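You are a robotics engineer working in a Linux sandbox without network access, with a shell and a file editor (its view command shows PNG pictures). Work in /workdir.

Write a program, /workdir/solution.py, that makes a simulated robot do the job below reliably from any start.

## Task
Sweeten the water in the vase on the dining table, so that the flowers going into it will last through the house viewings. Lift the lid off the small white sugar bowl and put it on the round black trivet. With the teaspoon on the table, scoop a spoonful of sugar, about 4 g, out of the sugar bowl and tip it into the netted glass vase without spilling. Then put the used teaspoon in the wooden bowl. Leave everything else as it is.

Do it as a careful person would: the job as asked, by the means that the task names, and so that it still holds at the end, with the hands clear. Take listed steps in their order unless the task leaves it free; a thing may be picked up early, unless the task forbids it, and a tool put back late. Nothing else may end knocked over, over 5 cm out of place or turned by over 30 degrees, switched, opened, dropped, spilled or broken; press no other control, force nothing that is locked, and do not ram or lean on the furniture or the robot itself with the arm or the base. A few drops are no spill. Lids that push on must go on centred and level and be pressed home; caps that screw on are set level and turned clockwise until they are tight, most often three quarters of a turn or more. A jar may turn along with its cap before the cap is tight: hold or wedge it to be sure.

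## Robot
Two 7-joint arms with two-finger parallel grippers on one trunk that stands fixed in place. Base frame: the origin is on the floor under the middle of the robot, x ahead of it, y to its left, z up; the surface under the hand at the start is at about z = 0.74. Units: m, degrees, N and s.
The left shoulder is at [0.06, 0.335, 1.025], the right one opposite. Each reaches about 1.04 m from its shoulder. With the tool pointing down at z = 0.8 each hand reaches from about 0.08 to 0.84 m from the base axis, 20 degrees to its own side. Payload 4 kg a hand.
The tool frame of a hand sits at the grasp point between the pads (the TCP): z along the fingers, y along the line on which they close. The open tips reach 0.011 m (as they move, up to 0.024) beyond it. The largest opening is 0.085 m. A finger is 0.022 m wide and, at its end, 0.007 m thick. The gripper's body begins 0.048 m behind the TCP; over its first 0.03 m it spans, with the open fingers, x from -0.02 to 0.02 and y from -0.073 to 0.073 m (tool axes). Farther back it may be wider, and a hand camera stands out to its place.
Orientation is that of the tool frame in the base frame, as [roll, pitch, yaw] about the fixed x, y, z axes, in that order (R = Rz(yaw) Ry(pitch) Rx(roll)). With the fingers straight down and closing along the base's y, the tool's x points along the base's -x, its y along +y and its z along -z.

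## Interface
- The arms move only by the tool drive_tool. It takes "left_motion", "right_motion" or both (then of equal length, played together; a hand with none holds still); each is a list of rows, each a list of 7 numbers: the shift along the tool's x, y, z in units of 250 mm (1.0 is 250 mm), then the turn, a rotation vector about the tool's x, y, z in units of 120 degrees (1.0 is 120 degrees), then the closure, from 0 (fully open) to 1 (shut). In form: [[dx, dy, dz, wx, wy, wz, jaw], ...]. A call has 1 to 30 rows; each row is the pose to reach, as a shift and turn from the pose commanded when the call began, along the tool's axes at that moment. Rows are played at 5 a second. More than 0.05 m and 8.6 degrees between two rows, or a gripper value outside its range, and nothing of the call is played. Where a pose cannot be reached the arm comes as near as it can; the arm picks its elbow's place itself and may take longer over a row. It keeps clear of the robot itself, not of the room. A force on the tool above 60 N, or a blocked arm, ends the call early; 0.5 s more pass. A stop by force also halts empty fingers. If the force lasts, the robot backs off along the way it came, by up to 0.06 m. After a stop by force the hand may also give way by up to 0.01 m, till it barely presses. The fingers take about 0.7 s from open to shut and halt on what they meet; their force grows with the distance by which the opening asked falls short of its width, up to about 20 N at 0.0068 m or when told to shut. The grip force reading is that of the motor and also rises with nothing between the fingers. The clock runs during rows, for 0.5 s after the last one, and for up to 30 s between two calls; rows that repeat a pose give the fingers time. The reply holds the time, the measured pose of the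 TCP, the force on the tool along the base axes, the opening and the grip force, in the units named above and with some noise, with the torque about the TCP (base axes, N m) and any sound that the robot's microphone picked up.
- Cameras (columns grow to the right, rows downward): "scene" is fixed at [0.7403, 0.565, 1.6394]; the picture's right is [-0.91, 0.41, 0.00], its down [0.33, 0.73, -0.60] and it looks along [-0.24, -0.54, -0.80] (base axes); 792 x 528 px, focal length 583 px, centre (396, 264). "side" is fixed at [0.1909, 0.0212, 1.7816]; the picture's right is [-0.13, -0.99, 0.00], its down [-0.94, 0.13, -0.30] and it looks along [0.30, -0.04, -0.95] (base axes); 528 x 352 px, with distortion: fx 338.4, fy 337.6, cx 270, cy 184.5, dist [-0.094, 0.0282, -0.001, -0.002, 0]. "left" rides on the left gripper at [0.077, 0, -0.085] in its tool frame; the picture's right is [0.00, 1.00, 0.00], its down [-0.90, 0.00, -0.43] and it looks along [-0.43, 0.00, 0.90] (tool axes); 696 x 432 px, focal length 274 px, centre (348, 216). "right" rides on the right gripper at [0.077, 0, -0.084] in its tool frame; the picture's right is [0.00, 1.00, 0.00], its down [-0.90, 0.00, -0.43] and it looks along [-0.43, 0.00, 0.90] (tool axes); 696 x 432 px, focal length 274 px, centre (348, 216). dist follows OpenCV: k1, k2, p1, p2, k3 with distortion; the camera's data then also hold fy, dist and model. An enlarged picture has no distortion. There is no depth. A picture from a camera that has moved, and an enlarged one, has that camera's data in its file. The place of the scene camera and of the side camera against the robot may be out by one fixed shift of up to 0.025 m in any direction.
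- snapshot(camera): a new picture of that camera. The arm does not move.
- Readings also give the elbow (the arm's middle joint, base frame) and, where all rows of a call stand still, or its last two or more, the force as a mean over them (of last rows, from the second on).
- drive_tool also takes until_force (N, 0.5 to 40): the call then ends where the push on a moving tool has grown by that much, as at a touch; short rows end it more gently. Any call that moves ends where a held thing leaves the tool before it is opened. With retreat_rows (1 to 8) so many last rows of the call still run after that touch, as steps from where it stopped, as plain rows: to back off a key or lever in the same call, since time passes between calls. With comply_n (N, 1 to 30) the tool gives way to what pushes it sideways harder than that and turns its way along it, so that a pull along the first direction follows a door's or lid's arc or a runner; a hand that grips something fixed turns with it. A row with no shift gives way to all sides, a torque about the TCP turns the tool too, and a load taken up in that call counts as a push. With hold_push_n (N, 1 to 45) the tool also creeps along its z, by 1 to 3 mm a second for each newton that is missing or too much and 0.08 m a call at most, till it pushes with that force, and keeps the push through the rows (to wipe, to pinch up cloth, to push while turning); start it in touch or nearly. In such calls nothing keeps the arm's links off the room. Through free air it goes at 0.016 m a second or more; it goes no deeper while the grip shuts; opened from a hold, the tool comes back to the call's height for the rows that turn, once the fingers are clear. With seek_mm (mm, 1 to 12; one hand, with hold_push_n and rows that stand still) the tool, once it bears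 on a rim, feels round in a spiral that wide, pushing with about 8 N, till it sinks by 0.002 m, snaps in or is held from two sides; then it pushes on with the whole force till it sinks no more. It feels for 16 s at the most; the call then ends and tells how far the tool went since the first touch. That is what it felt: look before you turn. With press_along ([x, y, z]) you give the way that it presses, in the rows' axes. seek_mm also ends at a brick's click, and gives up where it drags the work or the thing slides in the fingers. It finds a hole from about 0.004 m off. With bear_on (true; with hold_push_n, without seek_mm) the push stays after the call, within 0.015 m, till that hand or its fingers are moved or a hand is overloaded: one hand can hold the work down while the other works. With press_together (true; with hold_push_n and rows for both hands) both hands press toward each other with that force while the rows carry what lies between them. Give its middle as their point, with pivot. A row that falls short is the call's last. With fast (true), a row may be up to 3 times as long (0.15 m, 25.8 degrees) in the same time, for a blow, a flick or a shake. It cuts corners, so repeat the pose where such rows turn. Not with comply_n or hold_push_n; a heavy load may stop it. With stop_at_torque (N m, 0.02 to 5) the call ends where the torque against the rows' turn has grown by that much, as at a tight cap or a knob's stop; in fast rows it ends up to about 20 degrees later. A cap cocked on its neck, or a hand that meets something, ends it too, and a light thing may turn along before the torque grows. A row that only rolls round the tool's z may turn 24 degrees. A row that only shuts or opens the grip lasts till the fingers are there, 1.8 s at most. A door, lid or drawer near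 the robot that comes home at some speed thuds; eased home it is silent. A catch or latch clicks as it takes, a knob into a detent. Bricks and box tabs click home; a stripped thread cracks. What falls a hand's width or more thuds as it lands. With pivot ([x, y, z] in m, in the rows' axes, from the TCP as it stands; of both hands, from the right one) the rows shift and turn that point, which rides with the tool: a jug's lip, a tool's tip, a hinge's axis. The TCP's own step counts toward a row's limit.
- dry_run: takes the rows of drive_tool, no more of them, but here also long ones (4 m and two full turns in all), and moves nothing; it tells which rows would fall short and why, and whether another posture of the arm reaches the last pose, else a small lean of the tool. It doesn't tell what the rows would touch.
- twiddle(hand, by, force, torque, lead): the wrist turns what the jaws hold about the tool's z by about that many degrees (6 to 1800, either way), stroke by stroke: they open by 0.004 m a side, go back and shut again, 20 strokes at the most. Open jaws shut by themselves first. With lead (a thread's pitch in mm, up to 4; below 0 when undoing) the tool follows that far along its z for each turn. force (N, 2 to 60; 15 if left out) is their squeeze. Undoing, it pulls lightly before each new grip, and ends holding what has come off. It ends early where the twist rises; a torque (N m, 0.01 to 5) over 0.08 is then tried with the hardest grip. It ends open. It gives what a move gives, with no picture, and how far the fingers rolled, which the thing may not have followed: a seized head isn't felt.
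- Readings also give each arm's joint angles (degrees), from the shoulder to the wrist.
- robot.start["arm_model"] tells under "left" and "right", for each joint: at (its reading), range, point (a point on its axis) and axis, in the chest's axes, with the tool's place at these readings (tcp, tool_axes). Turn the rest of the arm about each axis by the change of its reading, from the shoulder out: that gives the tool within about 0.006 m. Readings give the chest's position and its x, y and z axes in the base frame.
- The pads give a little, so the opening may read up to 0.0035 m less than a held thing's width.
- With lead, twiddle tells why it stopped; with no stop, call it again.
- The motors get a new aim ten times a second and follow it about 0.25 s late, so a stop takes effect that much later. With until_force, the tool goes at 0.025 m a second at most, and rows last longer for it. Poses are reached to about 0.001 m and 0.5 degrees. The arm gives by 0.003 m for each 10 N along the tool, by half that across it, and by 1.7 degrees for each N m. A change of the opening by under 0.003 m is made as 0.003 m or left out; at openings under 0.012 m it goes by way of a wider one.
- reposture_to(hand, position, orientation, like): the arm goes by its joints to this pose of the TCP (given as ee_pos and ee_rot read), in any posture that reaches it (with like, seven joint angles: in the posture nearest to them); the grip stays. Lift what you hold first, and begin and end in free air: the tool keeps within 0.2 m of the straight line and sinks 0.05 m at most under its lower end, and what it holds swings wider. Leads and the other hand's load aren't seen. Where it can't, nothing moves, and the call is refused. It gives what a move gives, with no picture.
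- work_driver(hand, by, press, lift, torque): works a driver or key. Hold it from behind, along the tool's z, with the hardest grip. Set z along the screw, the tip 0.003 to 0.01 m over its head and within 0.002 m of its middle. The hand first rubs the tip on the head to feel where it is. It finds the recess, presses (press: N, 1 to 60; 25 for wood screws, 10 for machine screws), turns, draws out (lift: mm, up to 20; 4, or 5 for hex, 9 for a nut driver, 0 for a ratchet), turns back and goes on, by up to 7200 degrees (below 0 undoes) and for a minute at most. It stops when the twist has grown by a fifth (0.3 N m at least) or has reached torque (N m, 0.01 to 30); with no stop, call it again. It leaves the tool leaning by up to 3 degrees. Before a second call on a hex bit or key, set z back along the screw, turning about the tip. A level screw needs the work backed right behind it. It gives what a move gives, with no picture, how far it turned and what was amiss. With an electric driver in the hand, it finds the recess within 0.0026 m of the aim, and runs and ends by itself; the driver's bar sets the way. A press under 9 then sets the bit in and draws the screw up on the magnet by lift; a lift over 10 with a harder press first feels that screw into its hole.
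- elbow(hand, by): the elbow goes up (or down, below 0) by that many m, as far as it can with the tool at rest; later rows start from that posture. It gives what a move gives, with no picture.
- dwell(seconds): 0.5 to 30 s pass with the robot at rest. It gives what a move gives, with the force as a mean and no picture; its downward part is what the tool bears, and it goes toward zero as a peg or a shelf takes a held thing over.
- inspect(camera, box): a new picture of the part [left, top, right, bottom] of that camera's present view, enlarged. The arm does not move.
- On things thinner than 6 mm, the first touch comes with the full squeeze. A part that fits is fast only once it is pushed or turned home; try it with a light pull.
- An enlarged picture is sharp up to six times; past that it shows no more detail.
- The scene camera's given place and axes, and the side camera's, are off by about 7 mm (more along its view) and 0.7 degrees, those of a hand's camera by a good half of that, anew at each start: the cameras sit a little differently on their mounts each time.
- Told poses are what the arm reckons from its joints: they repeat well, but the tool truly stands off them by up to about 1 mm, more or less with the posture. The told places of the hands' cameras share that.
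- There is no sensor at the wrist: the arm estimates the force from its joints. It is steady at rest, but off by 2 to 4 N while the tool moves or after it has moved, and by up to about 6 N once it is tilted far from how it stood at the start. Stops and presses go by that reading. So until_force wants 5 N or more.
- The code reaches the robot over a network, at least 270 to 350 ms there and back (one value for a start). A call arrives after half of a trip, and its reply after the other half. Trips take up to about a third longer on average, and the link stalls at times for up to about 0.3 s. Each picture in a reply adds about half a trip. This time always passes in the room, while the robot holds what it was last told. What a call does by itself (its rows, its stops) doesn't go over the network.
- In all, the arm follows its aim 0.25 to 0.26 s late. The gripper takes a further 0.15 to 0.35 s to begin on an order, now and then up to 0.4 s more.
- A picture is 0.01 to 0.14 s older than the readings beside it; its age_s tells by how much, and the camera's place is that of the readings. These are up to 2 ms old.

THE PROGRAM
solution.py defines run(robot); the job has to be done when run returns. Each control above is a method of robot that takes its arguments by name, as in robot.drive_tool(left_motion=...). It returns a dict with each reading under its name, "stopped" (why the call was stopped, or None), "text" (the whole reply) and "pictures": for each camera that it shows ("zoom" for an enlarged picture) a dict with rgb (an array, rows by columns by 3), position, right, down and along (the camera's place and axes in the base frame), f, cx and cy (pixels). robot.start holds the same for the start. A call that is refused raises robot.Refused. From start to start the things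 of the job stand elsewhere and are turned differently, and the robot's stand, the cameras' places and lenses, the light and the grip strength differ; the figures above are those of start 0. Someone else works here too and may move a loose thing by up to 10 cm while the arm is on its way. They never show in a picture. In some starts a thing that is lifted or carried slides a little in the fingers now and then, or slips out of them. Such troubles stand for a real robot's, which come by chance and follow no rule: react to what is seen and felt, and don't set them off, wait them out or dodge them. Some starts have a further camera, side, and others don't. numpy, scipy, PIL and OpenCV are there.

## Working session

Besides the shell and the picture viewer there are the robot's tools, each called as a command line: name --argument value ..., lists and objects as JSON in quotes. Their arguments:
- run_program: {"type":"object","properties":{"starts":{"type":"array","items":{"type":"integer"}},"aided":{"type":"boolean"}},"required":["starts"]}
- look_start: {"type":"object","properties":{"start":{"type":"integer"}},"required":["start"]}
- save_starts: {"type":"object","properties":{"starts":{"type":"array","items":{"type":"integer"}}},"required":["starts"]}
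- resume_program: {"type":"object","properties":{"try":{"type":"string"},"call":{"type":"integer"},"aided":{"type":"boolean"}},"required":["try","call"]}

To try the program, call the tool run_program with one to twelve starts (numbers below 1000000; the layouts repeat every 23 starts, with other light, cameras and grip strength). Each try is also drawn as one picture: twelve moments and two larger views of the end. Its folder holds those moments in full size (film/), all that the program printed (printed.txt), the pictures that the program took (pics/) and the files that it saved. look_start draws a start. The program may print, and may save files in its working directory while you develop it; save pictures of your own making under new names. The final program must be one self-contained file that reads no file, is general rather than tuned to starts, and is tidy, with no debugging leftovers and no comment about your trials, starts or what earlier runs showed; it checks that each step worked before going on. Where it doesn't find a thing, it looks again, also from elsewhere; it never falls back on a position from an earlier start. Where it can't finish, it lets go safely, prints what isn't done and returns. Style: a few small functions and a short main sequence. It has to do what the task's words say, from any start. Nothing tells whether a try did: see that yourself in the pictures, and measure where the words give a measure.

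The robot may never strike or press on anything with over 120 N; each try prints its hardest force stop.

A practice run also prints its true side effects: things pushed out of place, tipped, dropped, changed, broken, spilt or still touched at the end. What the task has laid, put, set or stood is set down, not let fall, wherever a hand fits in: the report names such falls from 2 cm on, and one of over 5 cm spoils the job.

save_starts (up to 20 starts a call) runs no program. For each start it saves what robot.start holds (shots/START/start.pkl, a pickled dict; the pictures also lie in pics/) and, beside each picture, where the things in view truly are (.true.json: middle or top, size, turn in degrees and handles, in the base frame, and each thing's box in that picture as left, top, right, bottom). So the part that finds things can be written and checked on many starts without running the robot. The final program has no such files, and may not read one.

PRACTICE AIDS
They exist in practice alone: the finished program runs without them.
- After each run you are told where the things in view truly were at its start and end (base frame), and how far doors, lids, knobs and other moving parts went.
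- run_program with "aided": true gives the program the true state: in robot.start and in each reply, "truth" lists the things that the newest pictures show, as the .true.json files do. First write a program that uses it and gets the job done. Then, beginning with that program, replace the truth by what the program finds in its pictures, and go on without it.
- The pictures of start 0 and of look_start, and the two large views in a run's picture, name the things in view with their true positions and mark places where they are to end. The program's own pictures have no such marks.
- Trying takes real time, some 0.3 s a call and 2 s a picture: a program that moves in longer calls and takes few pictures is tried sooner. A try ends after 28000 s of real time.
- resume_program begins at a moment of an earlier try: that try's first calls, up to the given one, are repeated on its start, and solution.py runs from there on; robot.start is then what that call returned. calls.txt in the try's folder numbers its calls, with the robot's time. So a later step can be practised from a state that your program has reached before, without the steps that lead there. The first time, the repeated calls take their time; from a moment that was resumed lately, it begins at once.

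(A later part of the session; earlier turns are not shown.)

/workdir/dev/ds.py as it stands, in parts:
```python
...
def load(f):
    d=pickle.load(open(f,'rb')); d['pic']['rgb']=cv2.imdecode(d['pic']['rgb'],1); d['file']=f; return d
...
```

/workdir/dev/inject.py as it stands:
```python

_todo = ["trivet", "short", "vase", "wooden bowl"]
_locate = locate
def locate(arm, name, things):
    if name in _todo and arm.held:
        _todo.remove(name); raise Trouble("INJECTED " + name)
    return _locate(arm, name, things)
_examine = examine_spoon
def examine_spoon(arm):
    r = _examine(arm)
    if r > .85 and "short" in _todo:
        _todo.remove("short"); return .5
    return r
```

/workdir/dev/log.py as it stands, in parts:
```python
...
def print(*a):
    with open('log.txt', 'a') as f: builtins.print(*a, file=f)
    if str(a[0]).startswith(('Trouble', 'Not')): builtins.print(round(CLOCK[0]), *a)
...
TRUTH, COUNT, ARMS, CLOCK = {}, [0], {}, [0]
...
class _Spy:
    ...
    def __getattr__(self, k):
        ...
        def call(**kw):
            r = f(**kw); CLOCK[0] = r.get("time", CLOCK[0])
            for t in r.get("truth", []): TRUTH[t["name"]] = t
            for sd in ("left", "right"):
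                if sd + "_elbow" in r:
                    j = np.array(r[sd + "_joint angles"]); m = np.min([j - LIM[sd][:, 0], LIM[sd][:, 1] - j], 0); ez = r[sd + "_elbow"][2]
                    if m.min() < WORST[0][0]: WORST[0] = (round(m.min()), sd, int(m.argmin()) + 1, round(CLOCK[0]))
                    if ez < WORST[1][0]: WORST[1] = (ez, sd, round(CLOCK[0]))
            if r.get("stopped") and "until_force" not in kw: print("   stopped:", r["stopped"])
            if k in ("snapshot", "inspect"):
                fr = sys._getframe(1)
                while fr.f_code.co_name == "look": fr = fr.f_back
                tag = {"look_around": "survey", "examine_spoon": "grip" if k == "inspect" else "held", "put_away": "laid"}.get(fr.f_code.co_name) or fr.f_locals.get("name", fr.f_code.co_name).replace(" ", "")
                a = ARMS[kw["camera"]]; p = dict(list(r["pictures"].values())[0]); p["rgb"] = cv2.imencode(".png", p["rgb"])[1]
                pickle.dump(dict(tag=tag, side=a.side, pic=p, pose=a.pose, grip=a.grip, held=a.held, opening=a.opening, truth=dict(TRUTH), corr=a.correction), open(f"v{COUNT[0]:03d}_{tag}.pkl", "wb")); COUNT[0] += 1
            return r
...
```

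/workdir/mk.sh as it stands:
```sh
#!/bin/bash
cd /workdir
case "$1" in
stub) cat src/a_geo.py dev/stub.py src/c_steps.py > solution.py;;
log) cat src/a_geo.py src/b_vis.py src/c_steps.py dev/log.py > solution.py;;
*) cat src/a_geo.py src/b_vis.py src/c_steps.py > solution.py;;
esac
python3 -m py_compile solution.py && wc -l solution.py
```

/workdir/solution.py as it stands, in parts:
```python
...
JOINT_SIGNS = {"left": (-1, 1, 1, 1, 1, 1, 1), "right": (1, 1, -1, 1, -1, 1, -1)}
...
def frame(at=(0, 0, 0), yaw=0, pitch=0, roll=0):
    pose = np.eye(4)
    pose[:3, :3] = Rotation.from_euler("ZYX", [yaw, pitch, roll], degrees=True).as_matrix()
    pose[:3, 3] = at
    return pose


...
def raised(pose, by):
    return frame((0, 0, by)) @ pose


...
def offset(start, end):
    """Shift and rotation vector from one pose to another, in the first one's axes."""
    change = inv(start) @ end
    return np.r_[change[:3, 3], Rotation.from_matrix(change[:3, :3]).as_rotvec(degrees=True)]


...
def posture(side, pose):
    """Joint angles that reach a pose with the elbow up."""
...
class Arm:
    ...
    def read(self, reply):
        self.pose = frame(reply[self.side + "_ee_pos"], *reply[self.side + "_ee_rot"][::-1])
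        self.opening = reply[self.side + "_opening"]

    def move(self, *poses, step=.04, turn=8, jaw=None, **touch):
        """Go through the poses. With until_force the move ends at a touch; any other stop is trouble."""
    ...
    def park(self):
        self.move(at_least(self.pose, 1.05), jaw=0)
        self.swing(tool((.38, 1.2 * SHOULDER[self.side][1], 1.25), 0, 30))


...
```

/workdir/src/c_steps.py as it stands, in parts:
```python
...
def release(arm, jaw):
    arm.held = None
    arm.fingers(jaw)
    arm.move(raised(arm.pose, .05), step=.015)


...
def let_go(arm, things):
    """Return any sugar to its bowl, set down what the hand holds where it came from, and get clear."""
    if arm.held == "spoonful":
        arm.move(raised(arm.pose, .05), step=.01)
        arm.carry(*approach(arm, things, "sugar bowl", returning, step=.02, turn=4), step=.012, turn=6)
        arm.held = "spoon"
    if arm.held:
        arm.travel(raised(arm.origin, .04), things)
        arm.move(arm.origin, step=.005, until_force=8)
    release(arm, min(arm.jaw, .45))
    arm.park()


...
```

run_program --starts '[20,6,4]' --aided true

```text
start 20: the program ran to its end; ended at 463 s after 180 calls; force stops 0; side effects: spilled 4 ml or g; tea spoon is still touched; something was spilt; picture: runs/027_start20/film.png
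truly, at the start (base frame, m): sugar bowl lid middle [0.63, 0.45, 0.816], turned -90.0 degrees; trivet middle [0.62, 0.72, 0.749], turned -90.0 degrees; teaspoon middle [0.629, 0.104, 0.747], turned 32.0 degrees; sugar bowl middle [0.63, 0.45, 0.772], turned -90.0 degrees; netted glass vase middle [1.023, 0.444, 0.839], turned 125.0 degrees; wooden bowl middle [0.397, 0.32, 0.799], turned -133.0 degrees; checked place mat middle [0.362, 0.534, 0.741], its own corners [[0.213, 0.761, 0.742], [0.214, 0.319, 0.742], [0.506, 0.312, 0.742], [0.505, 0.754, 0.742]], 100% lying open
truly, at the end (base frame, m): sugar bowl lid middle [0.624, 0.727, 0.776], turned -71.0 degrees; trivet middle [0.62, 0.72, 0.749], turned -90.0 degrees; teaspoon middle [0.597, 0.468, 0.935], turned -28.0 degrees; sugar bowl middle [0.63, 0.45, 0.772], turned -90.0 degrees; netted glass vase middle [1.023, 0.444, 0.839], turned 125.0 degrees; wooden bowl middle [0.397, 0.32, 0.799], turned -133.0 degrees; checked place mat middle [0.362, 0.534, 0.741], its own corners [[0.213, 0.761, 0.742], [0.214, 0.319, 0.742], [0.506, 0.312, 0.742], [0.505, 0.754, 0.742]], 100% lying open
103 Trouble: INJECTED trivet
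264 Trouble: the spoon came up short
280 Trouble: the arm fell short of its aim
287 Trouble: the arm fell short of its aim
294 Trouble: the spoon slipped out
437 Trouble: the arm fell short of its aim
440 Trouble: the arm fell short of its aim
449 Trouble: the arm fell short of its aim
458 Trouble: the arm fell short of its aim
463 Not done: tip a spoonful of sugar into the vase; lay the spoon in the wooden bowl

start 6: the program ran to its end; ended at 526 s after 214 calls; force stops 0; side effects: tea spoon is still touched; picture: runs/027_start6/film.png
truly, at the start (base frame, m): sugar bowl lid middle [0.73, 0.05, 0.816], turned -90.0 degrees; trivet middle [0.72, 0.32, 0.749], turned -90.0 degrees; teaspoon middle [0.472, -0.302, 0.747], turned -64.0 degrees; sugar bowl middle [0.73, 0.05, 0.772], turned -90.0 degrees; netted glass vase middle [0.896, 0.054, 0.839], turned -44.0 degrees; wooden bowl middle [0.441, -0.064, 0.798], turned -47.0 degrees; checked place mat middle [0.461, 0.134, 0.741], its own corners [[0.312, 0.361, 0.742], [0.314, -0.081, 0.742], [0.606, -0.088, 0.742], [0.605, 0.354, 0.742]], 100% lying open
truly, at the end (base frame, m): sugar bowl lid middle [0.719, 0.32, 0.776], turned -48.0 degrees; trivet middle [0.72, 0.32, 0.749], turned -90.0 degrees; teaspoon middle [0.566, -0.204, 0.877], turned -16.0 degrees; sugar bowl middle [0.73, 0.05, 0.772], turned -90.0 degrees; netted glass vase middle [0.896, 0.054, 0.839], turned -44.0 degrees; wooden bowl middle [0.441, -0.064, 0.798], turned -47.0 degrees; checked place mat middle [0.461, 0.134, 0.741], its own corners [[0.312, 0.361, 0.742], [0.314, -0.081, 0.742], [0.606, -0.088, 0.742], [0.605, 0.354, 0.742]], 100% lying open
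98 Trouble: INJECTED trivet
292 Trouble: the spoon came up short
472 Trouble: INJECTED vase
488 Trouble: the arm fell short of its aim
494 Trouble: the arm fell short of its aim
501 Trouble: the arm fell short of its aim
507 Trouble: the arm fell short of its aim
514 Trouble: the arm fell short of its aim
521 Trouble: the arm fell short of its aim
526 Not done: tip a spoonful of sugar into the vase; lay the spoon in the wooden bowl

start 4: the program ran to its end; ended at 71 s after 54 calls; force stops 0; side effects: none; picture: runs/027_start4/film.png
truly, at the start (base frame, m): sugar bowl lid middle [0.63, -0.25, 0.816], turned -90.0 degrees; trivet middle [0.62, 0.02, 0.749], turned -90.0 degrees; teaspoon middle [0.658, -0.596, 0.747], turned 122.0 degrees; sugar bowl middle [0.63, -0.25, 0.772], turned -90.0 degrees; netted glass vase middle [1.034, -0.275, 0.839], turned 45.0 degrees; wooden bowl middle [0.336, -0.16, 0.798], turned -113.0 degrees; checked place mat middle [0.361, -0.166, 0.741], its own corners [[0.212, 0.061, 0.742], [0.214, -0.381, 0.742], [0.506, -0.388, 0.742], [0.505, 0.054, 0.742]], 100% lying open
truly, at the end (base frame, m): sugar bowl lid middle [0.63, -0.25, 0.816], turned -90.0 degrees; trivet middle [0.62, 0.02, 0.749], turned -90.0 degrees; teaspoon middle [0.658, -0.596, 0.747], turned 122.0 degrees; sugar bowl middle [0.63, -0.25, 0.772], turned -90.0 degrees; netted glass vase middle [1.034, -0.275, 0.839], turned 45.0 degrees; wooden bowl middle [0.336, -0.16, 0.798], turned -113.0 degrees
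2 Trouble: the arm fell short of its aim
15 Trouble: the arm fell short of its aim
23 Trouble: the arm fell short of its aim
30 Trouble: the arm fell short of its aim
37 Trouble: the arm fell short of its aim
44 Trouble: the arm fell short of its aim
52 Trouble: the arm fell short of its aim
59 Trouble: the arm fell short of its aim
66 Trouble: the arm fell short of its aim
71 Not done: put the lid on the trivet; tip a spoonful of sugar into the vase; lay the spoon in the wooden bowl
```

```bash
cd /workdir && ls runs/027_start4 runs/027_start4/film | head -40; cat runs/027_start4/log.txt; head -12 runs/027_start4/calls.txt; cat runs/027_start20/log.txt; cat runs/027_start6/log.txt; python3 -c "
import pickle
d=pickle.load(open('shots/4/start.pkl','rb')); print(d['text'])"
```

```text
runs/027_start4:
calls.txt
film
film.png
log.txt
pics
printed.txt
solution.py

runs/027_start4/film:
00_0s.png
01_6s.png
02_13s.png
03_25s.png
04_31s.png
05_36s.png
06_42s.png
07_48s.png
08_54s.png
09_65s.png
10_71s.png
11_71s.png
Trouble: the arm fell short of its aim
Trouble: the arm fell short of its aim
Trouble: the arm fell short of its aim
Trouble: the arm fell short of its aim
Trouble: the arm fell short of its aim
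Trouble: the arm fell short of its aim
Trouble: the arm fell short of its aim
Trouble: the arm fell short of its aim
Trouble: the arm fell short of its aim
Not done: put the lid on the trivet; tip a spoonful of sugar into the vase; lay the spoon in the wooden bowl
end 71.3 [(-1, 'left', 6, 6), (1.359, 'left', 2)]
1 0.9 s drive_tool
2 2.3 s drive_tool
3 3.3 s drive_tool
4 5.0 s drive_tool
5 6.0 s drive_tool
6 13.3 s reposture_to
7 14.3 s drive_tool
8 15.4 s drive_tool
9 16.4 s drive_tool
10 18.1 s drive_tool
11 19.1 s drive_tool
12 20.6 s reposture_to
  calib [-0.8 -2.9 -5.1  4.3  0.8  1.4]
  calib [-2.  -2.2  8.   1.6  2.1 -0.8]
  seek lid z0.798 2.26 [0.632, 0.452] 0 err 3
  seek trivet z0.740 0.66 [0.622, 0.72] 0 err 2
  seek vase z0.740 0.79 [1.024, 0.442] 0 err 2
  seek wooden bowl z0.740 0.71 [0.394, 0.322] 0 err 4
  seek spoon z0.740 1.88 [0.63, 0.104] 30 err 1
  92 left lid 1.64/1.61 [0.631, 0.45] hd 12 ease 1 err [ 0.9 -0.3  0. ]
Trouble: INJECTED trivet
  seek lid z0.798 2.27 [0.632, 0.452] 0 err 3
  seek lid z0.758 1.44 [0.63, 0.446] 0 err 4
  seek lid z0.740 1.11 [0.63, 0.444] 0 err 6
  seek trivet z0.740 0.68 [0.622, 0.72] 0 err 2
  seek vase z0.740 0.80 [1.024, 0.442] 0 err 2
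  seek wooden bowl z0.740 0.72 [0.394, 0.322] 0 err 4
  seek spoon z0.740 1.89 [0.63, 0.104] 30 err 1
 188 left lid 1.66/1.66 [0.631, 0.45] hd 12 ease 1 err [ 1.2 -0.1  0. ]
 198 left trivet 0.32/0.24 [0.625, 0.727] hd 34 ease 1 err [5.4 6.8 0. ]
 206 left lid 1.67/1.85 [0.625, 0.726] hd 34 ease 1 err [ 1.1 -0.9  0. ]
 225 left spoon 1.50/1.59 [0.629, 0.104] hd 30 ease 1 err [-0.4 -0.2 -0.4]
  side? spoon 1.59 0
  side? upturned spoon 1.47 0
 242   held 1.19 slid 0.0 dip 0.2 fill 0.21 open 8.0 [-0.  -0.6  0.7] -1.0
 249 left sugar bowl 0.88/0.92 [0.63, 0.45] hd -29 ease 1 err [-0.4 -0.1  0. ]
 249   held 0.95 slid -1.0 dip 0.6 fill 0.24 open 8.0 [ 2.2 -0.5  0.6] 0.0
 264   held 0.92 slid 3.0 dip 1.7 fill 1.00 open 7.6 [0.1 0.2 0.4] -2.1
Trouble: the spoon came up short
 270 left sugar bowl 0.89/0.80 [0.631, 0.45] hd -28 ease 1 err [ 1.  -0.2  0. ]
Trouble: the arm fell short of its aim
Trouble: the arm fell short of its aim
   stopped: stopped in row 3 (left hand): the held thing left the tool; the commanded pose is now the measured one
Trouble: the spoon slipped out
  seek lid z0.798 1.51 [0.63, 0.452] 0 err 275
  seek lid z0.758 1.76 [0.624, 0.728] 0 err 1
  seek lid z0.740 1.37 [0.626, 0.746] 0 err 19
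  seek trivet z0.740 0.65 [0.622, 0.72] 0 err 2
  seek vase z0.740 0.79 [1.024, 0.442] 0 err 2
  seek wooden bowl z0.740 0.70 [0.394, 0.322] 0 err 4
  seek spoon z0.740 1.81 [0.586, 0.142] 18 err 2
 399 left spoon 1.49/1.53 [0.587, 0.142] hd 18 ease 1.0 err [-0.7 -0.4 -1. ]
  side? spoon 1.55 18
  side? upturned spoon 1.40 18
 416   held 1.12 slid 0.3 dip 0.5 fill 0.17 open 8.0 [-0.5  0.1 -0.1] -0.2
 426 left sugar bowl 0.82/0.84 [0.63, 0.451] hd -28 ease 1 err [0.  0.6 0. ]
 426   held 0.81 slid 2.6 dip 4.9 fill 0.25 open 7.6 [0.5 0.7 1.8] 1.1
Trouble: the arm fell short of its aim
Trouble: the arm fell short of its aim
Trouble: the arm fell short of its aim
Trouble: the arm fell short of its aim
Not done: tip a spoonful of sugar into the vase; lay the spoon in the wooden bowl
end 463.1 [(-1, 'left', 7, 280), (0.9271, 'left', 458)]
  calib [-3.6 -1.2  0.9  3.2  3.1  3.2]
  calib [-3.7 -0.6 -4.5  4.7  1.8 -0.3]
  seek lid z0.798 2.00 [0.732, 0.048] 0 err 3
  seek trivet z0.740 0.83 [0.72, 0.32] 0 err 0
  seek vase z0.740 1.06 [0.894, 0.054] 0 err 2
  seek wooden bowl z0.740 0.90 [0.438, -0.062] 0 err 4
  seek spoon z0.740 1.61 [0.472, -0.302] -66 err 0
  89 left lid 1.67/1.59 [0.731, 0.05] hd -53 ease 1 err [ 0.8 -0.2  0. ]
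Trouble: INJECTED trivet
  seek lid z0.798 1.98 [0.73, 0.048] 0 err 2
  seek lid z0.758 1.43 [0.728, 0.048] 0 err 2
  seek lid z0.740 1.34 [0.734, 0.048] 0 err 5
  seek trivet z0.740 0.83 [0.72, 0.32] 0 err 0
  seek vase z0.740 1.09 [0.894, 0.054] 0 err 2
  seek wooden bowl z0.740 0.91 [0.438, -0.062] 0 err 4
  seek spoon z0.740 1.55 [0.472, -0.302] -66 err 0
 185 left lid 1.70/1.62 [0.729, 0.05] hd -43 ease 1 err [ 0.5 -0.5  0. ]
 195 left trivet 0.37/0.53 [0.72, 0.32] hd -1 ease 1 err [-0.1 -0.2  0. ]
 204 left lid 1.59/1.72 [0.718, 0.32] hd -1 ease 1 err [-0.6 -0.3  0. ]
 220 right spoon 0.62/1.01 [0.529, -0.279] hd -66 ease 1 err [ 2.5  0.9 -0.1]
 224 right spoon 0.93/1.43 [0.528, -0.278] hd -68 ease 1 err [ 1.4 -0.5  0.1]
  turned to -27
 253 left spoon 1.11/1.61 [0.525, -0.277] hd -27 ease 1 err [-1.3 -0.9  0.4]
  side? spoon 1.62 0
  side? upturned spoon 1.46 0
 271   held 1.17 slid -0.5 dip 0.0 fill 0.20 open 8.0 [-1.1  0.2  0.7] 0.3
 278 left sugar bowl 0.95/1.01 [0.729, 0.051] hd -44 ease 1 err [-1.4  1.1  0. ]
 278   held 0.97 slid -2.4 dip 0.8 fill 0.23 open 8.0 [0.9 0.3 0. ] 0.9
 292   held 0.79 slid -1.4 dip -4.5 fill 1.00 open 8.0 [ 0.4 -0.4 -0.3] 0.4
Trouble: the spoon came up short
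 298 left sugar bowl 1.00/0.80 [0.728, 0.051] hd -34 ease 1.0 err [-2.3  0.6  0. ]
  seek lid z0.798 1.39 [0.732, 0.05] 0 err 270
  seek lid z0.758 2.15 [0.718, 0.32] 0 err 1
  seek lid z0.740 1.46 [0.728, 0.328] 0 err 12
  seek trivet z0.740 0.83 [0.72, 0.32] 0 err 0
  seek vase z0.740 1.09 [0.894, 0.054] 0 err 2
  seek wooden bowl z0.740 0.92 [0.438, -0.062] 0 err 4
  seek spoon z0.740 1.38 [0.526, -0.276] -30 err 2
 398 right spoon 1.32/1.69 [0.528, -0.277] hd -30 ease 1 err [ 0.1 -0.6  0.5]
  turned to -13
 426 left spoon 1.20/1.71 [0.526, -0.277] hd -13 ease 1 err [-1.5 -0.3 -0.2]
  side? spoon 1.71 5
  side? upturned spoon 1.45 5
 442   held 1.18 slid -0.4 dip -0.3 fill 0.58 open 8.0 [-0.9  0.4  0.5] 0.4
 449 left sugar bowl 0.96/1.01 [0.728, 0.051] hd -33 ease 1 err [-1.7  0.9  0. ]
 449   held 0.98 slid -1.2 dip 0.4 fill 0.80 open 8.0 [-0.2 -0.2  0.4] 0.4
 464   held 0.92 slid -0.2 dip -2.5 fill 1.00 open 8.0 [-0.6  0.   0.7] 1.2
Trouble: INJECTED vase
 478 left sugar bowl 0.95/0.79 [0.728, 0.05] hd -42 ease 1 err [-1.6 -0.3  0. ]
Trouble: the arm fell short of its aim
Trouble: the arm fell short of its aim
Trouble: the arm fell short of its aim
Trouble: the arm fell short of its aim
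Trouble: the arm fell short of its aim
Trouble: the arm fell short of its aim
Not done: tip a spoonful of sugar into the vase; lay the spoon in the wooden bowl
end 526.0 [(0, 'left', 7, 526), (1.0251, 'left', 292)]
time: 0.0
left_ee_pos: [0.4591, -0.0257, 1.1787]
left_ee_rot: [-180.0, 0.0, 180.0]
left_ft_force: [0.0, 0.0, 0.0]
left_torque: [0.0, 0.0, 0.0]
left_opening: 0.0853
left_finger_force: 0.0
left_joint angles: [37.6, 36.1, -13.1, 31.6, 8.4, 112.8, 135.0]
left_elbow: [0.2589, 0.184, 1.3659]
right_ee_pos: [0.4261, -0.3375, 1.1252]
right_ee_rot: [180.0, 0.0, 180.0]
right_ft_force: [0.0, 0.0, 0.0]
right_torque: [0.0, 0.0, 0.0]
right_opening: 0.0853
right_finger_force: 0.1
right_joint angles: [118.2, -31.8, 80.7, 85.9, 31.7, 98.4, 146.0]
right_elbow: [0.172, -0.5162, 1.3862]
chest position: [-0.0, 0.0001, 1.0248]
chest axes: [[1.0, 0.0, 0.0], [0.0, 1.0, 0.0], [0.0, 0.0, 1.0]]
```

View /workdir/runs/027_start4/film.png

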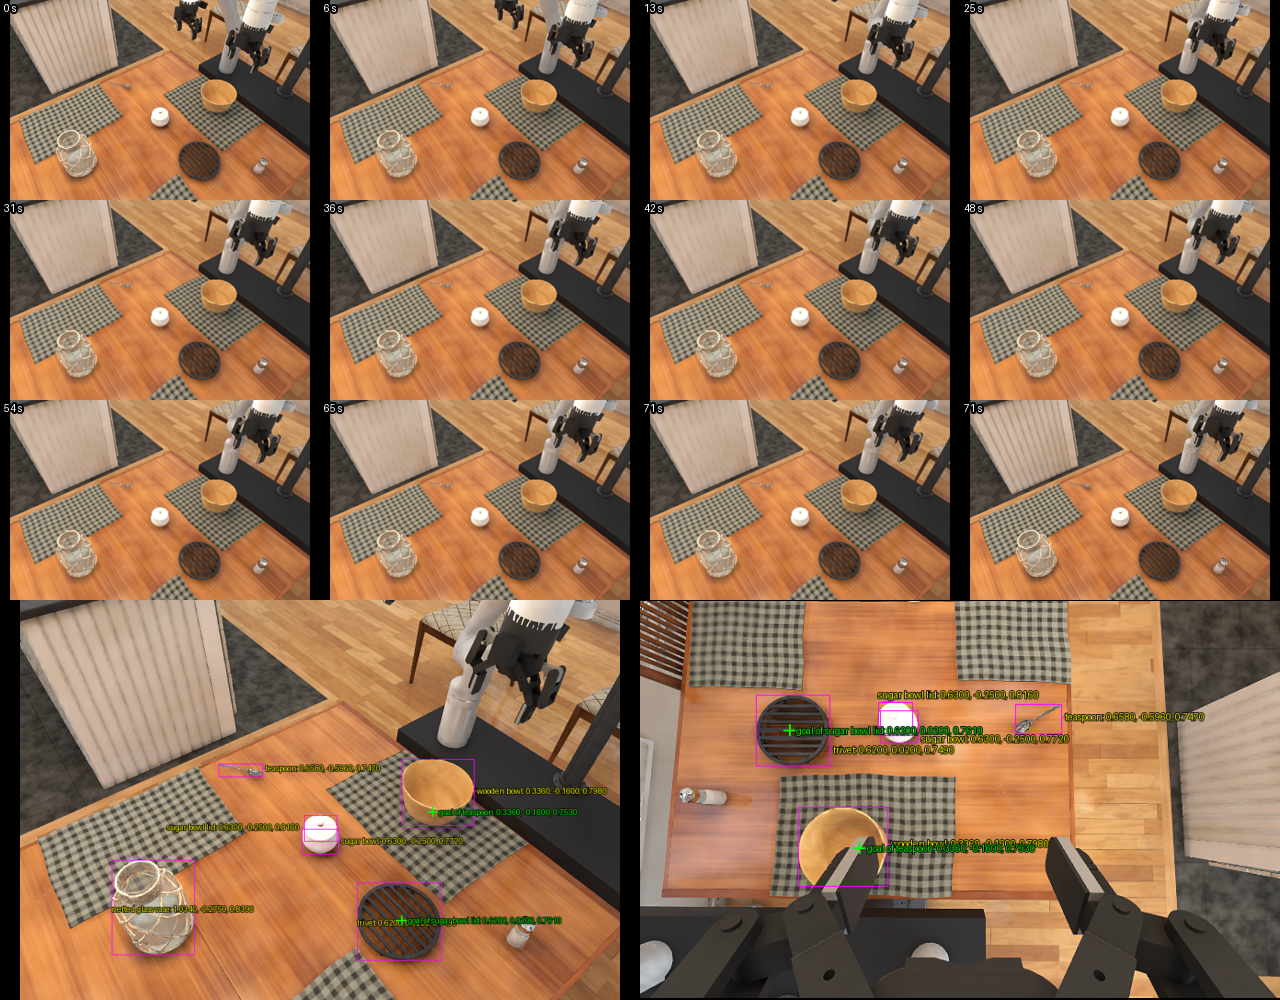

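```bash
cd /workdir && cat dev/kin.py; grep -rl "dry_run" runs/*/calls.txt | head; grep -rh -i "short" runs/*/printed.txt | sort | uniq -c | sort -rn | head -8 | cut -c1-400; sed -n 95,125p runs/027_start20/calls.txt
```

```text
class Kin:
    def __init__(s,start,side):
        m=start['arm_model'][side]; o=np.array(start['chest position'])
        s.at=np.radians(m['at']); s.lim=np.radians(m['range']); s.pt=np.array(m['point'])+o
        s.ax=np.array([unit(a) for a in m['axis']]); s.tcp=np.array(m['tcp'])+o
        s.R0=Rot.from_matrix(np.array(m['tool_axes']).T).as_matrix()
    def fk(s,q):
        R,t=np.eye(3),np.zeros(3); P=[];A=[]
        for Ri,pt,ax in zip(Rot.from_rotvec(s.ax*(q-s.at)[:,None]).as_matrix(),s.pt,s.ax):
            P.append(R@pt+t); A.append(R@ax)
            t=t+R@(pt-Ri@pt); R=R@Ri
        return R@s.tcp+t,R@s.R0,np.array(P),np.array(A)
    def ik(s,p,R,q,rest=None,n=60):
        q=q.copy()
        for i in range(n):
            p1,R1,P,A=s.fk(q)
            e=np.r_[p-p1,.3*Rot.from_matrix(R@R1.T).as_rotvec()]
            if np.linalg.norm(e)<3e-4 and (rest is None or i>15): break
            J=np.vstack([np.cross(A,p1-P).T,.3*A.T]); Ji=J.T@np.linalg.inv(J@J.T+1e-4*np.eye(6))
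            d=Ji@e
            if rest is not None and i<n-15: d+=(np.eye(7)-Ji@J)@(rest-q)*.2
            q=np.clip(q+d*min(1,.4/np.abs(d).max()),s.lim[:,0],s.lim[:,1])
        return q,np.linalg.norm(e)
      3 <run_path>.Trouble: the arm fell short of its aim
      3     raise Trouble(reply["stopped"] or "the arm fell short of its aim")
      1 TROUBLE sweeten the arm fell short of its aim [0.691 0.028 0.875]
      1 TROUBLE sweeten the arm fell short of its aim [ 0.461 -0.432  0.878]
      1 66 Trouble: the arm fell short of its aim
      1 59 Trouble: the arm fell short of its aim
      1 521 Trouble: the arm fell short of its aim
      1 52 Trouble: the arm fell short of its aim
95 261.2 s drive_tool
96 263.6 s drive_tool
97 264.0 s snapshot
98 264.6 s inspect
99 268.2 s drive_tool
100 270.3 s drive_tool
101 270.6 s snapshot
102 276.2 s drive_tool
103 280.1 s drive_tool
104 281.2 s drive_tool
105 282.8 s drive_tool
106 283.9 s drive_tool
107 285.4 s reposture_to
108 287.0 s drive_tool
109 288.0 s drive_tool
110 289.7 s drive_tool
111 290.9 s drive_tool
112 292.4 s reposture_to
113 294.1 s drive_tool
114 295.2 s drive_tool
115 296.9 s drive_tool
116 298.0 s drive_tool
117 299.5 s reposture_to
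118 301.1 s drive_tool
119 302.9 s drive_tool
120 305.1 s drive_tool
121 319.8 s reposture_to
122 320.8 s drive_tool
123 322.4 s drive_tool
124 323.6 s drive_tool
125 325.3 s reposture_to
```

```bash
cd /workdir && python3 - <<'E'
p='dev/log.py'; s=open(p).read()
s=s.replace("""            if r.get("stopped") and""","""            if k in ("drive_tool", "reposture_to"):
                sd = kw.get("hand") or ("left" if "left_motion" in kw else "right"); P = frame(r[sd + "_ee_pos"], *r[sd + "_ee_rot"][::-1]); fr = sys._getframe(1); ch = []
                while fr and fr.f_code.co_name != "run": ch.append(fr.f_code.co_name); fr = fr.f_back
                with open("joints.txt", "a") as fj: builtins.print(f"{CLOCK[0]:4.0f}", sd[0], np.round(np.array(r[sd + "_joint angles"]) * JOINT_SIGNS[sd]).astype(int), np.round(posture(sd, P)).astype(int), "<".join(c for c in ch if c not in ("g", "move", "succeeds", "carry")), file=fj)
            if r.get("stopped") and""")
open(p,'w').write(s)
E
cat > dev/t_dry.py <<'E'

def _run(robot):
    arm = Arm(robot, "left")
    for goal in (raised(arm.pose, .02), raised(arm.pose, .6), arm.pose @ frame(yaw=170), arm.pose @ frame(yaw=-170)):
        rows = [[*(offset(arm.pose, p) / np.repeat([.25, 120], 3)).tolist(), 1] for p in (raised(arm.pose, .01), goal)]
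        r = robot._r.dry_run(left_motion=rows)
        builtins.print({k: v for k, v in r.items() if k not in ("truth", "pictures")})
E
./mk.sh log && cat dev/t_dry.py >> solution.py
```

```text
728 solution.py
```

run_program --starts '[20]' --aided true

```text
start 20: the program ran to its end; ended at 2 s after 4 calls; force stops 0; side effects: none; picture: runs/028_start20/film.png
truly, at the start (base frame, m): sugar bowl lid middle [0.63, 0.45, 0.816], turned -90.0 degrees; trivet middle [0.62, 0.72, 0.749], turned -90.0 degrees; teaspoon middle [0.629, 0.104, 0.747], turned 32.0 degrees; sugar bowl middle [0.63, 0.45, 0.772], turned -90.0 degrees; netted glass vase middle [1.023, 0.444, 0.839], turned 125.0 degrees; wooden bowl middle [0.397, 0.32, 0.799], turned -133.0 degrees; checked place mat middle [0.362, 0.534, 0.741], its own corners [[0.213, 0.761, 0.742], [0.214, 0.319, 0.742], [0.506, 0.312, 0.742], [0.505, 0.754, 0.742]], 100% lying open
truly, at the end (base frame, m): sugar bowl lid middle [0.63, 0.45, 0.816], turned -90.0 degrees; trivet middle [0.62, 0.72, 0.749], turned -90.0 degrees; teaspoon middle [0.629, 0.104, 0.747], turned 32.0 degrees; sugar bowl middle [0.63, 0.45, 0.772], turned -90.0 degrees; netted glass vase middle [1.023, 0.444, 0.839], turned 125.0 degrees; wooden bowl middle [0.397, 0.32, 0.799], turned -133.0 degrees; checked place mat middle [0.362, 0.534, 0.741], its own corners [[0.213, 0.761, 0.742], [0.214, 0.319, 0.742], [0.506, 0.312, 0.742], [0.505, 0.754, 0.742]], 100% lying open
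{'stopped': None, 'text': 'every row is in reach', 'every row is in reach': ''}
{'stopped': None, 'text': 'left hand would fall short: row 2 (row 2: joint 6 at its end (1 is at the shoulder); short by 0.481 m and 0.0 degrees; no clear posture reaches the last pose from here)', 'left hand would fall short': 'row 2 (row 2: joint 6 at its end (1 is at the shoulder); short by 0.481 m and 0.0 degrees; no clear posture reaches the last pose from here)'}
{'stopped': None, 'text': 'every row is in reach', 'every row is in reach': ''}
{'stopped': None, 'text': 'left hand would fall short: row 2 (row 2: joint 6, 7 at its end (1 is at the shoulder); short by 0.005 m and 97.0 degrees; another posture of the arm reaches the last pose)', 'left hand would fall short': 'row 2 (row 2: joint 6, 7 at its end (1 is at the shoulder); short by 0.005 m and 97.0 degrees; another posture of the arm reaches the last pose)'}
```

```bash
cd /workdir && python3 - <<'E'
p='src/c_steps.py'; s=open(p).read()
s=s.replace("""        arm.move(arm.origin, step=.005, until_force=8)
    release(arm, min(arm.jaw, .45))
    arm.park()""","""        arm.move(arm.origin, step=.005, until_force=8)
    if arm.jaw:
        release(arm, .45)
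    arm.park()""")
open(p,'w').write(s)
E
./mk.sh log && cat dev/inject.py >> solution.py && sed -i 's/^_todo = .*/_todo = ["short"]/' solution.py
```

```text
729 solution.py
```

run_program --starts '[20,6,4]' --aided true

```text
start 20: the program ran to its end; ended at 348 s after 132 calls; force stops 0; side effects: none; picture: runs/029_start20/film.png
truly, at the start (base frame, m): sugar bowl lid middle [0.63, 0.45, 0.816], turned -90.0 degrees; trivet middle [0.62, 0.72, 0.749], turned -90.0 degrees; teaspoon middle [0.629, 0.104, 0.747], turned 32.0 degrees; sugar bowl middle [0.63, 0.45, 0.772], turned -90.0 degrees; netted glass vase middle [1.023, 0.444, 0.839], turned 125.0 degrees; wooden bowl middle [0.397, 0.32, 0.799], turned -133.0 degrees; checked place mat middle [0.362, 0.534, 0.741], its own corners [[0.213, 0.761, 0.742], [0.214, 0.319, 0.742], [0.506, 0.312, 0.742], [0.505, 0.754, 0.742]], 100% lying open
truly, at the end (base frame, m): sugar bowl lid middle [0.62, 0.719, 0.776], turned -70.0 degrees; trivet middle [0.62, 0.72, 0.749], turned -90.0 degrees; teaspoon middle [0.395, 0.34, 0.795], turned -92.0 degrees; sugar bowl middle [0.63, 0.45, 0.772], turned -90.0 degrees; netted glass vase middle [1.023, 0.444, 0.839], turned 125.0 degrees; wooden bowl middle [0.397, 0.32, 0.799], turned -133.0 degrees
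158 Trouble: the spoon came up short

start 6: the program ran to its end; ended at 373 s after 144 calls; force stops 0; side effects: none; picture: runs/029_start6/film.png
truly, at the start (base frame, m): sugar bowl lid middle [0.73, 0.05, 0.816], turned -90.0 degrees; trivet middle [0.72, 0.32, 0.749], turned -90.0 degrees; teaspoon middle [0.472, -0.302, 0.747], turned -64.0 degrees; sugar bowl middle [0.73, 0.05, 0.772], turned -90.0 degrees; netted glass vase middle [0.896, 0.054, 0.839], turned -44.0 degrees; wooden bowl middle [0.441, -0.064, 0.798], turned -47.0 degrees; checked place mat middle [0.461, 0.134, 0.741], its own corners [[0.312, 0.361, 0.742], [0.314, -0.081, 0.742], [0.606, -0.088, 0.742], [0.605, 0.354, 0.742]], 100% lying open
truly, at the end (base frame, m): sugar bowl lid middle [0.721, 0.319, 0.776], turned -38.0 degrees; trivet middle [0.72, 0.32, 0.749], turned -90.0 degrees; teaspoon middle [0.425, -0.048, 0.795], turned -48.0 degrees; sugar bowl middle [0.73, 0.05, 0.772], turned -90.0 degrees; netted glass vase middle [0.896, 0.054, 0.839], turned -44.0 degrees; wooden bowl middle [0.441, -0.064, 0.798], turned -47.0 degrees
185 Trouble: the spoon came up short

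start 4: the program ran to its end; ended at 380 s after 145 calls; force stops 0; side effects: none; picture: runs/029_start4/film.png
truly, at the start (base frame, m): sugar bowl lid middle [0.63, -0.25, 0.816], turned -90.0 degrees; trivet middle [0.62, 0.02, 0.749], turned -90.0 degrees; teaspoon middle [0.658, -0.596, 0.747], turned 122.0 degrees; sugar bowl middle [0.63, -0.25, 0.772], turned -90.0 degrees; netted glass vase middle [1.034, -0.275, 0.839], turned 45.0 degrees; wooden bowl middle [0.336, -0.16, 0.798], turned -113.0 degrees; checked place mat middle [0.361, -0.166, 0.741], its own corners [[0.212, 0.061, 0.742], [0.214, -0.381, 0.742], [0.506, -0.388, 0.742], [0.505, 0.054, 0.742]], 100% lying open
truly, at the end (base frame, m): sugar bowl lid middle [0.619, 0.02, 0.776], turned -66.0 degrees; trivet middle [0.62, 0.02, 0.749], turned -90.0 degrees; teaspoon middle [0.33, -0.146, 0.789], turned -61.0 degrees; sugar bowl middle [0.63, -0.25, 0.772], turned -90.0 degrees; netted glass vase middle [1.034, -0.275, 0.839], turned 45.0 degrees; wooden bowl middle [0.336, -0.16, 0.798], turned -113.0 degrees
187 Trouble: the spoon came up short
206 Trouble: the spoon slipped out
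```

```bash
cd /workdir && for s in 20 6 4; do echo == $s; grep -v -E "look_around|fingers|let_go$" runs/029_start$s/joints.txt | grep -E "sweeten|let_go|put_away" | grep -v turn_spoon| cut -c1-130 | uniq -f16 | head -42; done
```

```text
== 20
 110 l [ 21 -17   2  90 -11  79  22] [ 22 -17   0  90 -11  79  21] travel<approach<take_spoon<sweeten
 118 l [ -52   32    1   92   68   67 -117] [ -52   33    0   91   68   68 -117] swing<travel<approach<take_spoon<sweeten
 121 l [ -56   58    6   98   80   55 -151] [-52  58   0  97 -97 -60  29] travel<approach<take_spoon<sweeten
 126 l [ -57   59    4   96   77   59 -150] [ -55   59    0   96 -102  -62   29] take_spoon<sweeten
 128 l [ -58   63    4   95   78   58 -154] [ -56   63    0   94 -100  -61   26] take_spoon<sweeten
 130 l [ -58   64    4   95   79   58 -155] [-56  64   0  94 -99 -61  25] take_spoon<sweeten
 131 l [ -57   63    4   95   78   58 -153] [ -55   63    0   94 -101  -61   27] take_spoon<sweeten
 133 l [ -55   63    5   95   80   56 -153] [-52  63   0  94 -98 -61  27] take_spoon<sweeten
 134 l [ -56   64    6   94   81   56 -155] [-53  64   0  94 -97 -60  25] take_spoon<sweeten
 137 l [ -55   60    5   96   79   56 -151] [-52  60   0  95 -99 -60  29] take_spoon<sweeten
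 145 l [ 53  38 -31  98 155 -36 -92] [ 32  34   0  99 -50  46 108] travel<approach<scoop<sweeten
 150 l [ 41  35 -15  95 156 -44 -96] [ 31  34   0  96 -36  47  93] scoop<sweeten
 156 l [ 70  63 -29 104 113 -45 -26] [ 51  58   0 106  97 -67 -18] scoop<sweeten
 158 l [ 74  62 -31 104 114 -50 -26] [ 53  57   0 106  97 -73 -18] scoop<sweeten
 250 l [ 21 -17   2  90 -11  79  22] [ 22 -17   0  90 -11  79  22] travel<approach<take_spoon<sweeten
 258 l [ -54   32    2   92   67   68 -117] [ -53   33    0   91   67   69 -118] swing<travel<approach<take_spoon<sweeten
 261 l [ -57   58    6   98   80   56 -152] [-53  58   0  98 -97 -60  28] travel<approach<take_spoon<sweeten
 266 l [ -59   58    4   96   75   59 -150] [ -57   59    0   95 -103  -62   29] take_spoon<sweeten
 268 l [ -59   63    5   95   77   58 -154] [ -57   63    0   95 -101  -62   25] take_spoon<sweeten
 270 l [ -58   64    4   94   77   59 -154] [ -57   64    0   93 -102  -62   26] take_spoon<sweeten
 273 l [ -56   62    5   95   79   57 -153] [-54  63   0  94 -99 -61  27] take_spoon<sweeten
 275 l [ -56   64    5   94   79   57 -154] [-54  64   0  93 -99 -61  26] take_spoon<sweeten
 278 l [ -56   60    5   96   78   57 -151] [ -54   61    0   94 -100  -61   29] take_spoon<sweeten
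 285 l [ 50  38 -27  96 153 -38 -91] [ 32  34   0  98 -49  46 105] travel<approach<scoop<sweeten
 290 l [  37   34  -12   93  159  -45 -100] [ 29  33   0  94 -30  47  87] scoop<sweeten
 296 l [ 68  60 -27 105 113 -44 -28] [ 50  55   0 107  98 -63 -20] scoop<sweeten
 298 l [ 71  59 -29 105 113 -49 -28] [ 52  54   0 107  98 -70 -21] scoop<sweeten
 302 l [ 70  58 -28 105 114 -48 -30] [ 51  53   0 107  99 -68 -22] scoop<sweeten
 308 l [  4  49   6  80  10 -16 -13] [  6  49   0  80  -1 -15   1] travel<approach<pour<sweeten
 318 l [-26  67  49  58  44  18  14] [-8 61  0 57 96 41 -3] pour<sweeten
 322 l [  3  49   7  80  12 -15 -15] [  6  49   0  80  -1 -15   1] pour<sweeten
 329 l [ 74  61 -99 109  40  75  58] [ 25  18   0 111 -24  65 130] travel<approach<put_away
 335 l [ 71  70 -87 117  53  64  56] [ 25  30   0 119 -31  47 142] put_away
 338 l [ 72  66 -93 114  46  68  57] [ 25  24   0 116 -27  55 137] release<put_away
 340 l [ 74  62 -99 109  40  75  59] [ 25  18   0 111 -24  65 131] put_away
 342 l [  74   54 -107   97   31   87   60] [ 25  11   0  99 -22  82 123] park<put_away
 348 l [ 21 -17   2  90 -11  79  22] [ 22 -17   0  90 -11  79  22] swing<park<put_away
== 6
 136 l [ 21 -17   2  90 -11  79  22] [ 22 -17   0  90 -11  79  22] travel<approach<take_spoon<sweeten
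 143 l [ -75   35    0   87   80   41 -105] [ -75   36    0   86   79   41 -105] swing<travel<approach<take_spoon<sweeten
 146 l [ -78   59    5   93  113   41 -153] [-75  60   0  92 -67 -44  30] travel<approach<take_spoon<sweeten
 151 l [ -80   59    4   95  110   44 -153] [-78  59   0  94 -70 -47  29] take_spoon<sweeten
 152 l [ -80   63    3   94  113   46 -157] [-78  63   0  93 -67 -48  25] take_spoon<sweeten
 155 l [ -81   64    4   94  113   46 -159] [-78  64   0  93 -67 -48  24] take_spoon<sweeten
 156 l [ -81   63    4   94  112   45 -156] [-78  63   0  93 -68 -48  26] take_spoon<sweeten
 158 l [ -78   64    5   91  112   43 -154] [-76  64   0  89 -68 -46  28] take_spoon<sweeten
 159 l [ -78   65    4   90  113   44 -156] [-76  65   0  89 -67 -46  27] take_spoon<sweeten
 162 l [ -78   61    5   91  110   42 -152] [-76  62   0  90 -70 -45  31] take_spoon<sweeten
 170 l [ -28   39   14   89  137  -24 -131] [-20  38   0  88 -21  20  31] travel<approach<scoop<sweeten
 176 l [ -34   42   27   78  148  -46 -144] [-20  41   0  77  -6  42  17] scoop<sweeten
 182 l [  26   76  -64  118  163   48 -102] [-14  51   0 119  21 -50  -4] scoop<sweeten
 185 l [ 32 109 -98 122 156  67 -58] [-13  49   0 123  20 -58  -3] scoop<sweeten
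 279 l [ 21 -17   2  90 -11  79  22] [ 22 -17   0  90 -11  79  22] travel<approach<take_spoon<sweeten
 286 l [ -76   36    0   84   77   44 -104] [ -76   37    0   83   76   45 -103] swing<travel<approach<take_spoon<sweeten
 290 l [ -80   60    7   90  105   41 -149] [-76  61   0  89 -73 -46  34] travel<approach<take_spoon<sweeten
 294 l [ -82   59    6   95  109   43 -154] [-78  59   0  94 -70 -47  29] take_spoon<sweeten
 296 l [ -82   63    6   94  112   44 -158] [-78  64   0  93 -68 -48  25] take_spoon<sweeten
 301 l [ -79   64    6   91  112   42 -156] [-76  64   0  90 -67 -46  28] take_spoon<sweeten
 306 l [ -80   62    7   92  110   41 -153] [-76  62   0  90 -69 -46  30] take_spoon<sweeten
 312 l [ -26   38   12   90  140  -23 -133] [-19  38   0  90 -21  19  31] travel<approach<scoop<sweeten
 317 l [ -33   42   25   77  150  -46 -147] [-20  41   0  76  -5  43  16] scoop<sweeten
 324 l [  24   72  -60  118  166   47 -110] [-14  51   0 119  20 -49  -3] scoop<sweeten
 330 l [ 31 102 -97 119 147  66 -60] [-14  45   0 120  24 -47  -7] scoop<sweeten
 334 l [  19   86 -104   94  136   70  -61] [-18  38   0  95   2 -13  -2] travel<approach<pour<sweeten
 344 l [-10  71 -63  74 138  87   4] [-37  55   0  75 102  54 -16] pour<sweeten
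 348 l [  18   86 -104   93  136   70  -60] [-19  38   0  94   1 -12  -1] pour<sweeten
 354 l [  -2   66 -103  101   79   89  -61] [-47  21   0 102   1  40  -2] travel<approach<put_away
 360 l [ -3  76 -94 108  90  83 -65] [-47  32   0 109   0  22   1] put_away
 363 l [ -3  71 -98 105  85  86 -62] [-47  27   0 106   0  31   1] release<put_away
 364 l [  -3   66 -103  100   79   90  -59] [-47  22   0 101   0  41   1] put_away
 367 l [  -4   58 -109   88   71   98  -52] [-47  16   0  89   0  58   1] park<put_away
 373 l [ 22 -17   1  90 -11  79  23] [ 22 -17   0  90 -11  79  22] swing<park<put_away
== 4
 140 r [-21 -17  -2  90  11  79 -22] [-23 -17   0  90  12  79 -22] travel<approach<take_spoon<sweeten
 147 r [ -2  24  -1 107  92 -42 -61] [ -1  24   0 107  92 -43 -61] swing<travel<approach<take_spoon<sweeten
 151 r [ -2  55  -1 113  58 -52 -12] [ -1  55   0 113  59 -53 -13] travel<approach<take_spoon<sweeten
 156 r [  2  55   0 113  66 -54 -13] [  3  55   0 113  67 -54 -13] take_spoon<sweeten
 157 r [  2  60   0 112  64 -56  -9] [  3  60   0 111  65 -56  -9] take_spoon<sweeten
 161 r [  2  60   0 111  64 -56 -10] [  3  60   0 111  65 -56 -10] take_spoon<sweeten
 162 r [  0  60  -1 109  63 -53 -11] [  0  60   0 109  64 -54 -12] take_spoon<sweeten
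 164 r [  0  61  -1 108  62 -54 -10] [  0  61   0 108  63 -55 -10] take_spoon<sweeten
 167 r [  1  57  -2 109  64 -52 -14] [  0  57   0 109  65 -54 -14] take_spoon<sweeten
 174 r [-51  54  67  98 -28  37 -43] [ -13   34    0  100   50   46 -107] travel<approach<scoop<sweeten
 179 r [-41  47  59  92 -30  49 -37] [ -7  33   0  94  25  47 -82] scoop<sweeten
 185 r [-70  85  74 106 -36  25 -64] [-30  53   0 108 -99 -61  22] scoop<sweeten
 278 r [-20 -17  -2  90  11  79 -22] [-22 -17   0  90  11  79 -21] travel<approach<take_spoon<sweeten
 285 r [  2  23  -1 109  94 -45 -60] [  2  23   0 109  94 -46 -60] swing<travel<approach<take_spoon<sweeten
 288 r [  3  54  -2 115  62 -53 -10] [  2  54   0 115  62 -55 -11] travel<approach<take_spoon<sweeten
 293 r [  3  54   0 120  58 -57  -5] [  4  54   0 120  59 -57  -5] take_spoon<sweeten
 294 r [  4  60   0 118  57 -59  -2] [  5  60   0 118  58 -59  -3] take_spoon<sweeten
 297 r [  4  60   0 118  56 -59  -1] [  4  60   0 118  57 -59  -2] take_spoon<sweeten
 298 r [  4  59  -1 118  56 -58  -2] [  4  59   0 118  58 -59  -3] take_spoon<sweeten
 299 r [  2  59  -2 115  56 -55  -4] [  1  59   0 115  57 -57  -6] take_spoon<sweeten
 301 r [  1  60  -2 116  54 -56  -2] [  1  60   0 115  55 -57  -4] take_spoon<sweeten
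 304 r [  2  56  -2 117  56 -54  -6] [  1  56   0 116  57 -56  -7] take_spoon<sweeten
 311 r [-49  45  58 104 -13  26 -45] [ -13   31    0  105   56   40 -104] travel<approach<scoop<sweeten
 316 r [-38  39  47  97 -16  41 -37] [ -7  30   0  98  28  44 -74] scoop<sweeten
 322 r [-71  80  66 116 -31   7 -61] [-30  52   0 118 -86 -60  13] scoop<sweeten
 334 r [ -6  50  15  78  21 -13 -31] [  3  49   0  78  -6 -12   6] travel<approach<pour<sweeten
 343 r [-23  67  37  54  59  19   8] [-9 61  0 55 95 36  0] pour<sweeten
 348 r [ -9  54  23  77  20 -21 -34] [  3  51   0  78  -2 -19   3] pour<sweeten
 355 r [ 44  21  23 111 147 -70 -39] [ 62  20   0 111 -26  67 133] travel<approach<put_away
 362 r [ 48  34  20 118 138 -56 -24] [ 62  32   0 118 -32  50 145] put_away
 365 r [ 45  27  22 116 142 -62 -31] [ 62  25   0 116 -29  57 140] release<put_away
 366 r [ 43  21  25 111 147 -71 -38] [ 62  19   0 111 -26  67 134] put_away
 369 r [ 41  13  26 100 152 -87 -49] [ 62  12   0  99 -24  84 126] park<put_away
 380 r [-20 -17  -3  90  11  79 -22] [-23 -17   0  90  12  79 -22] swing<park<put_away
```

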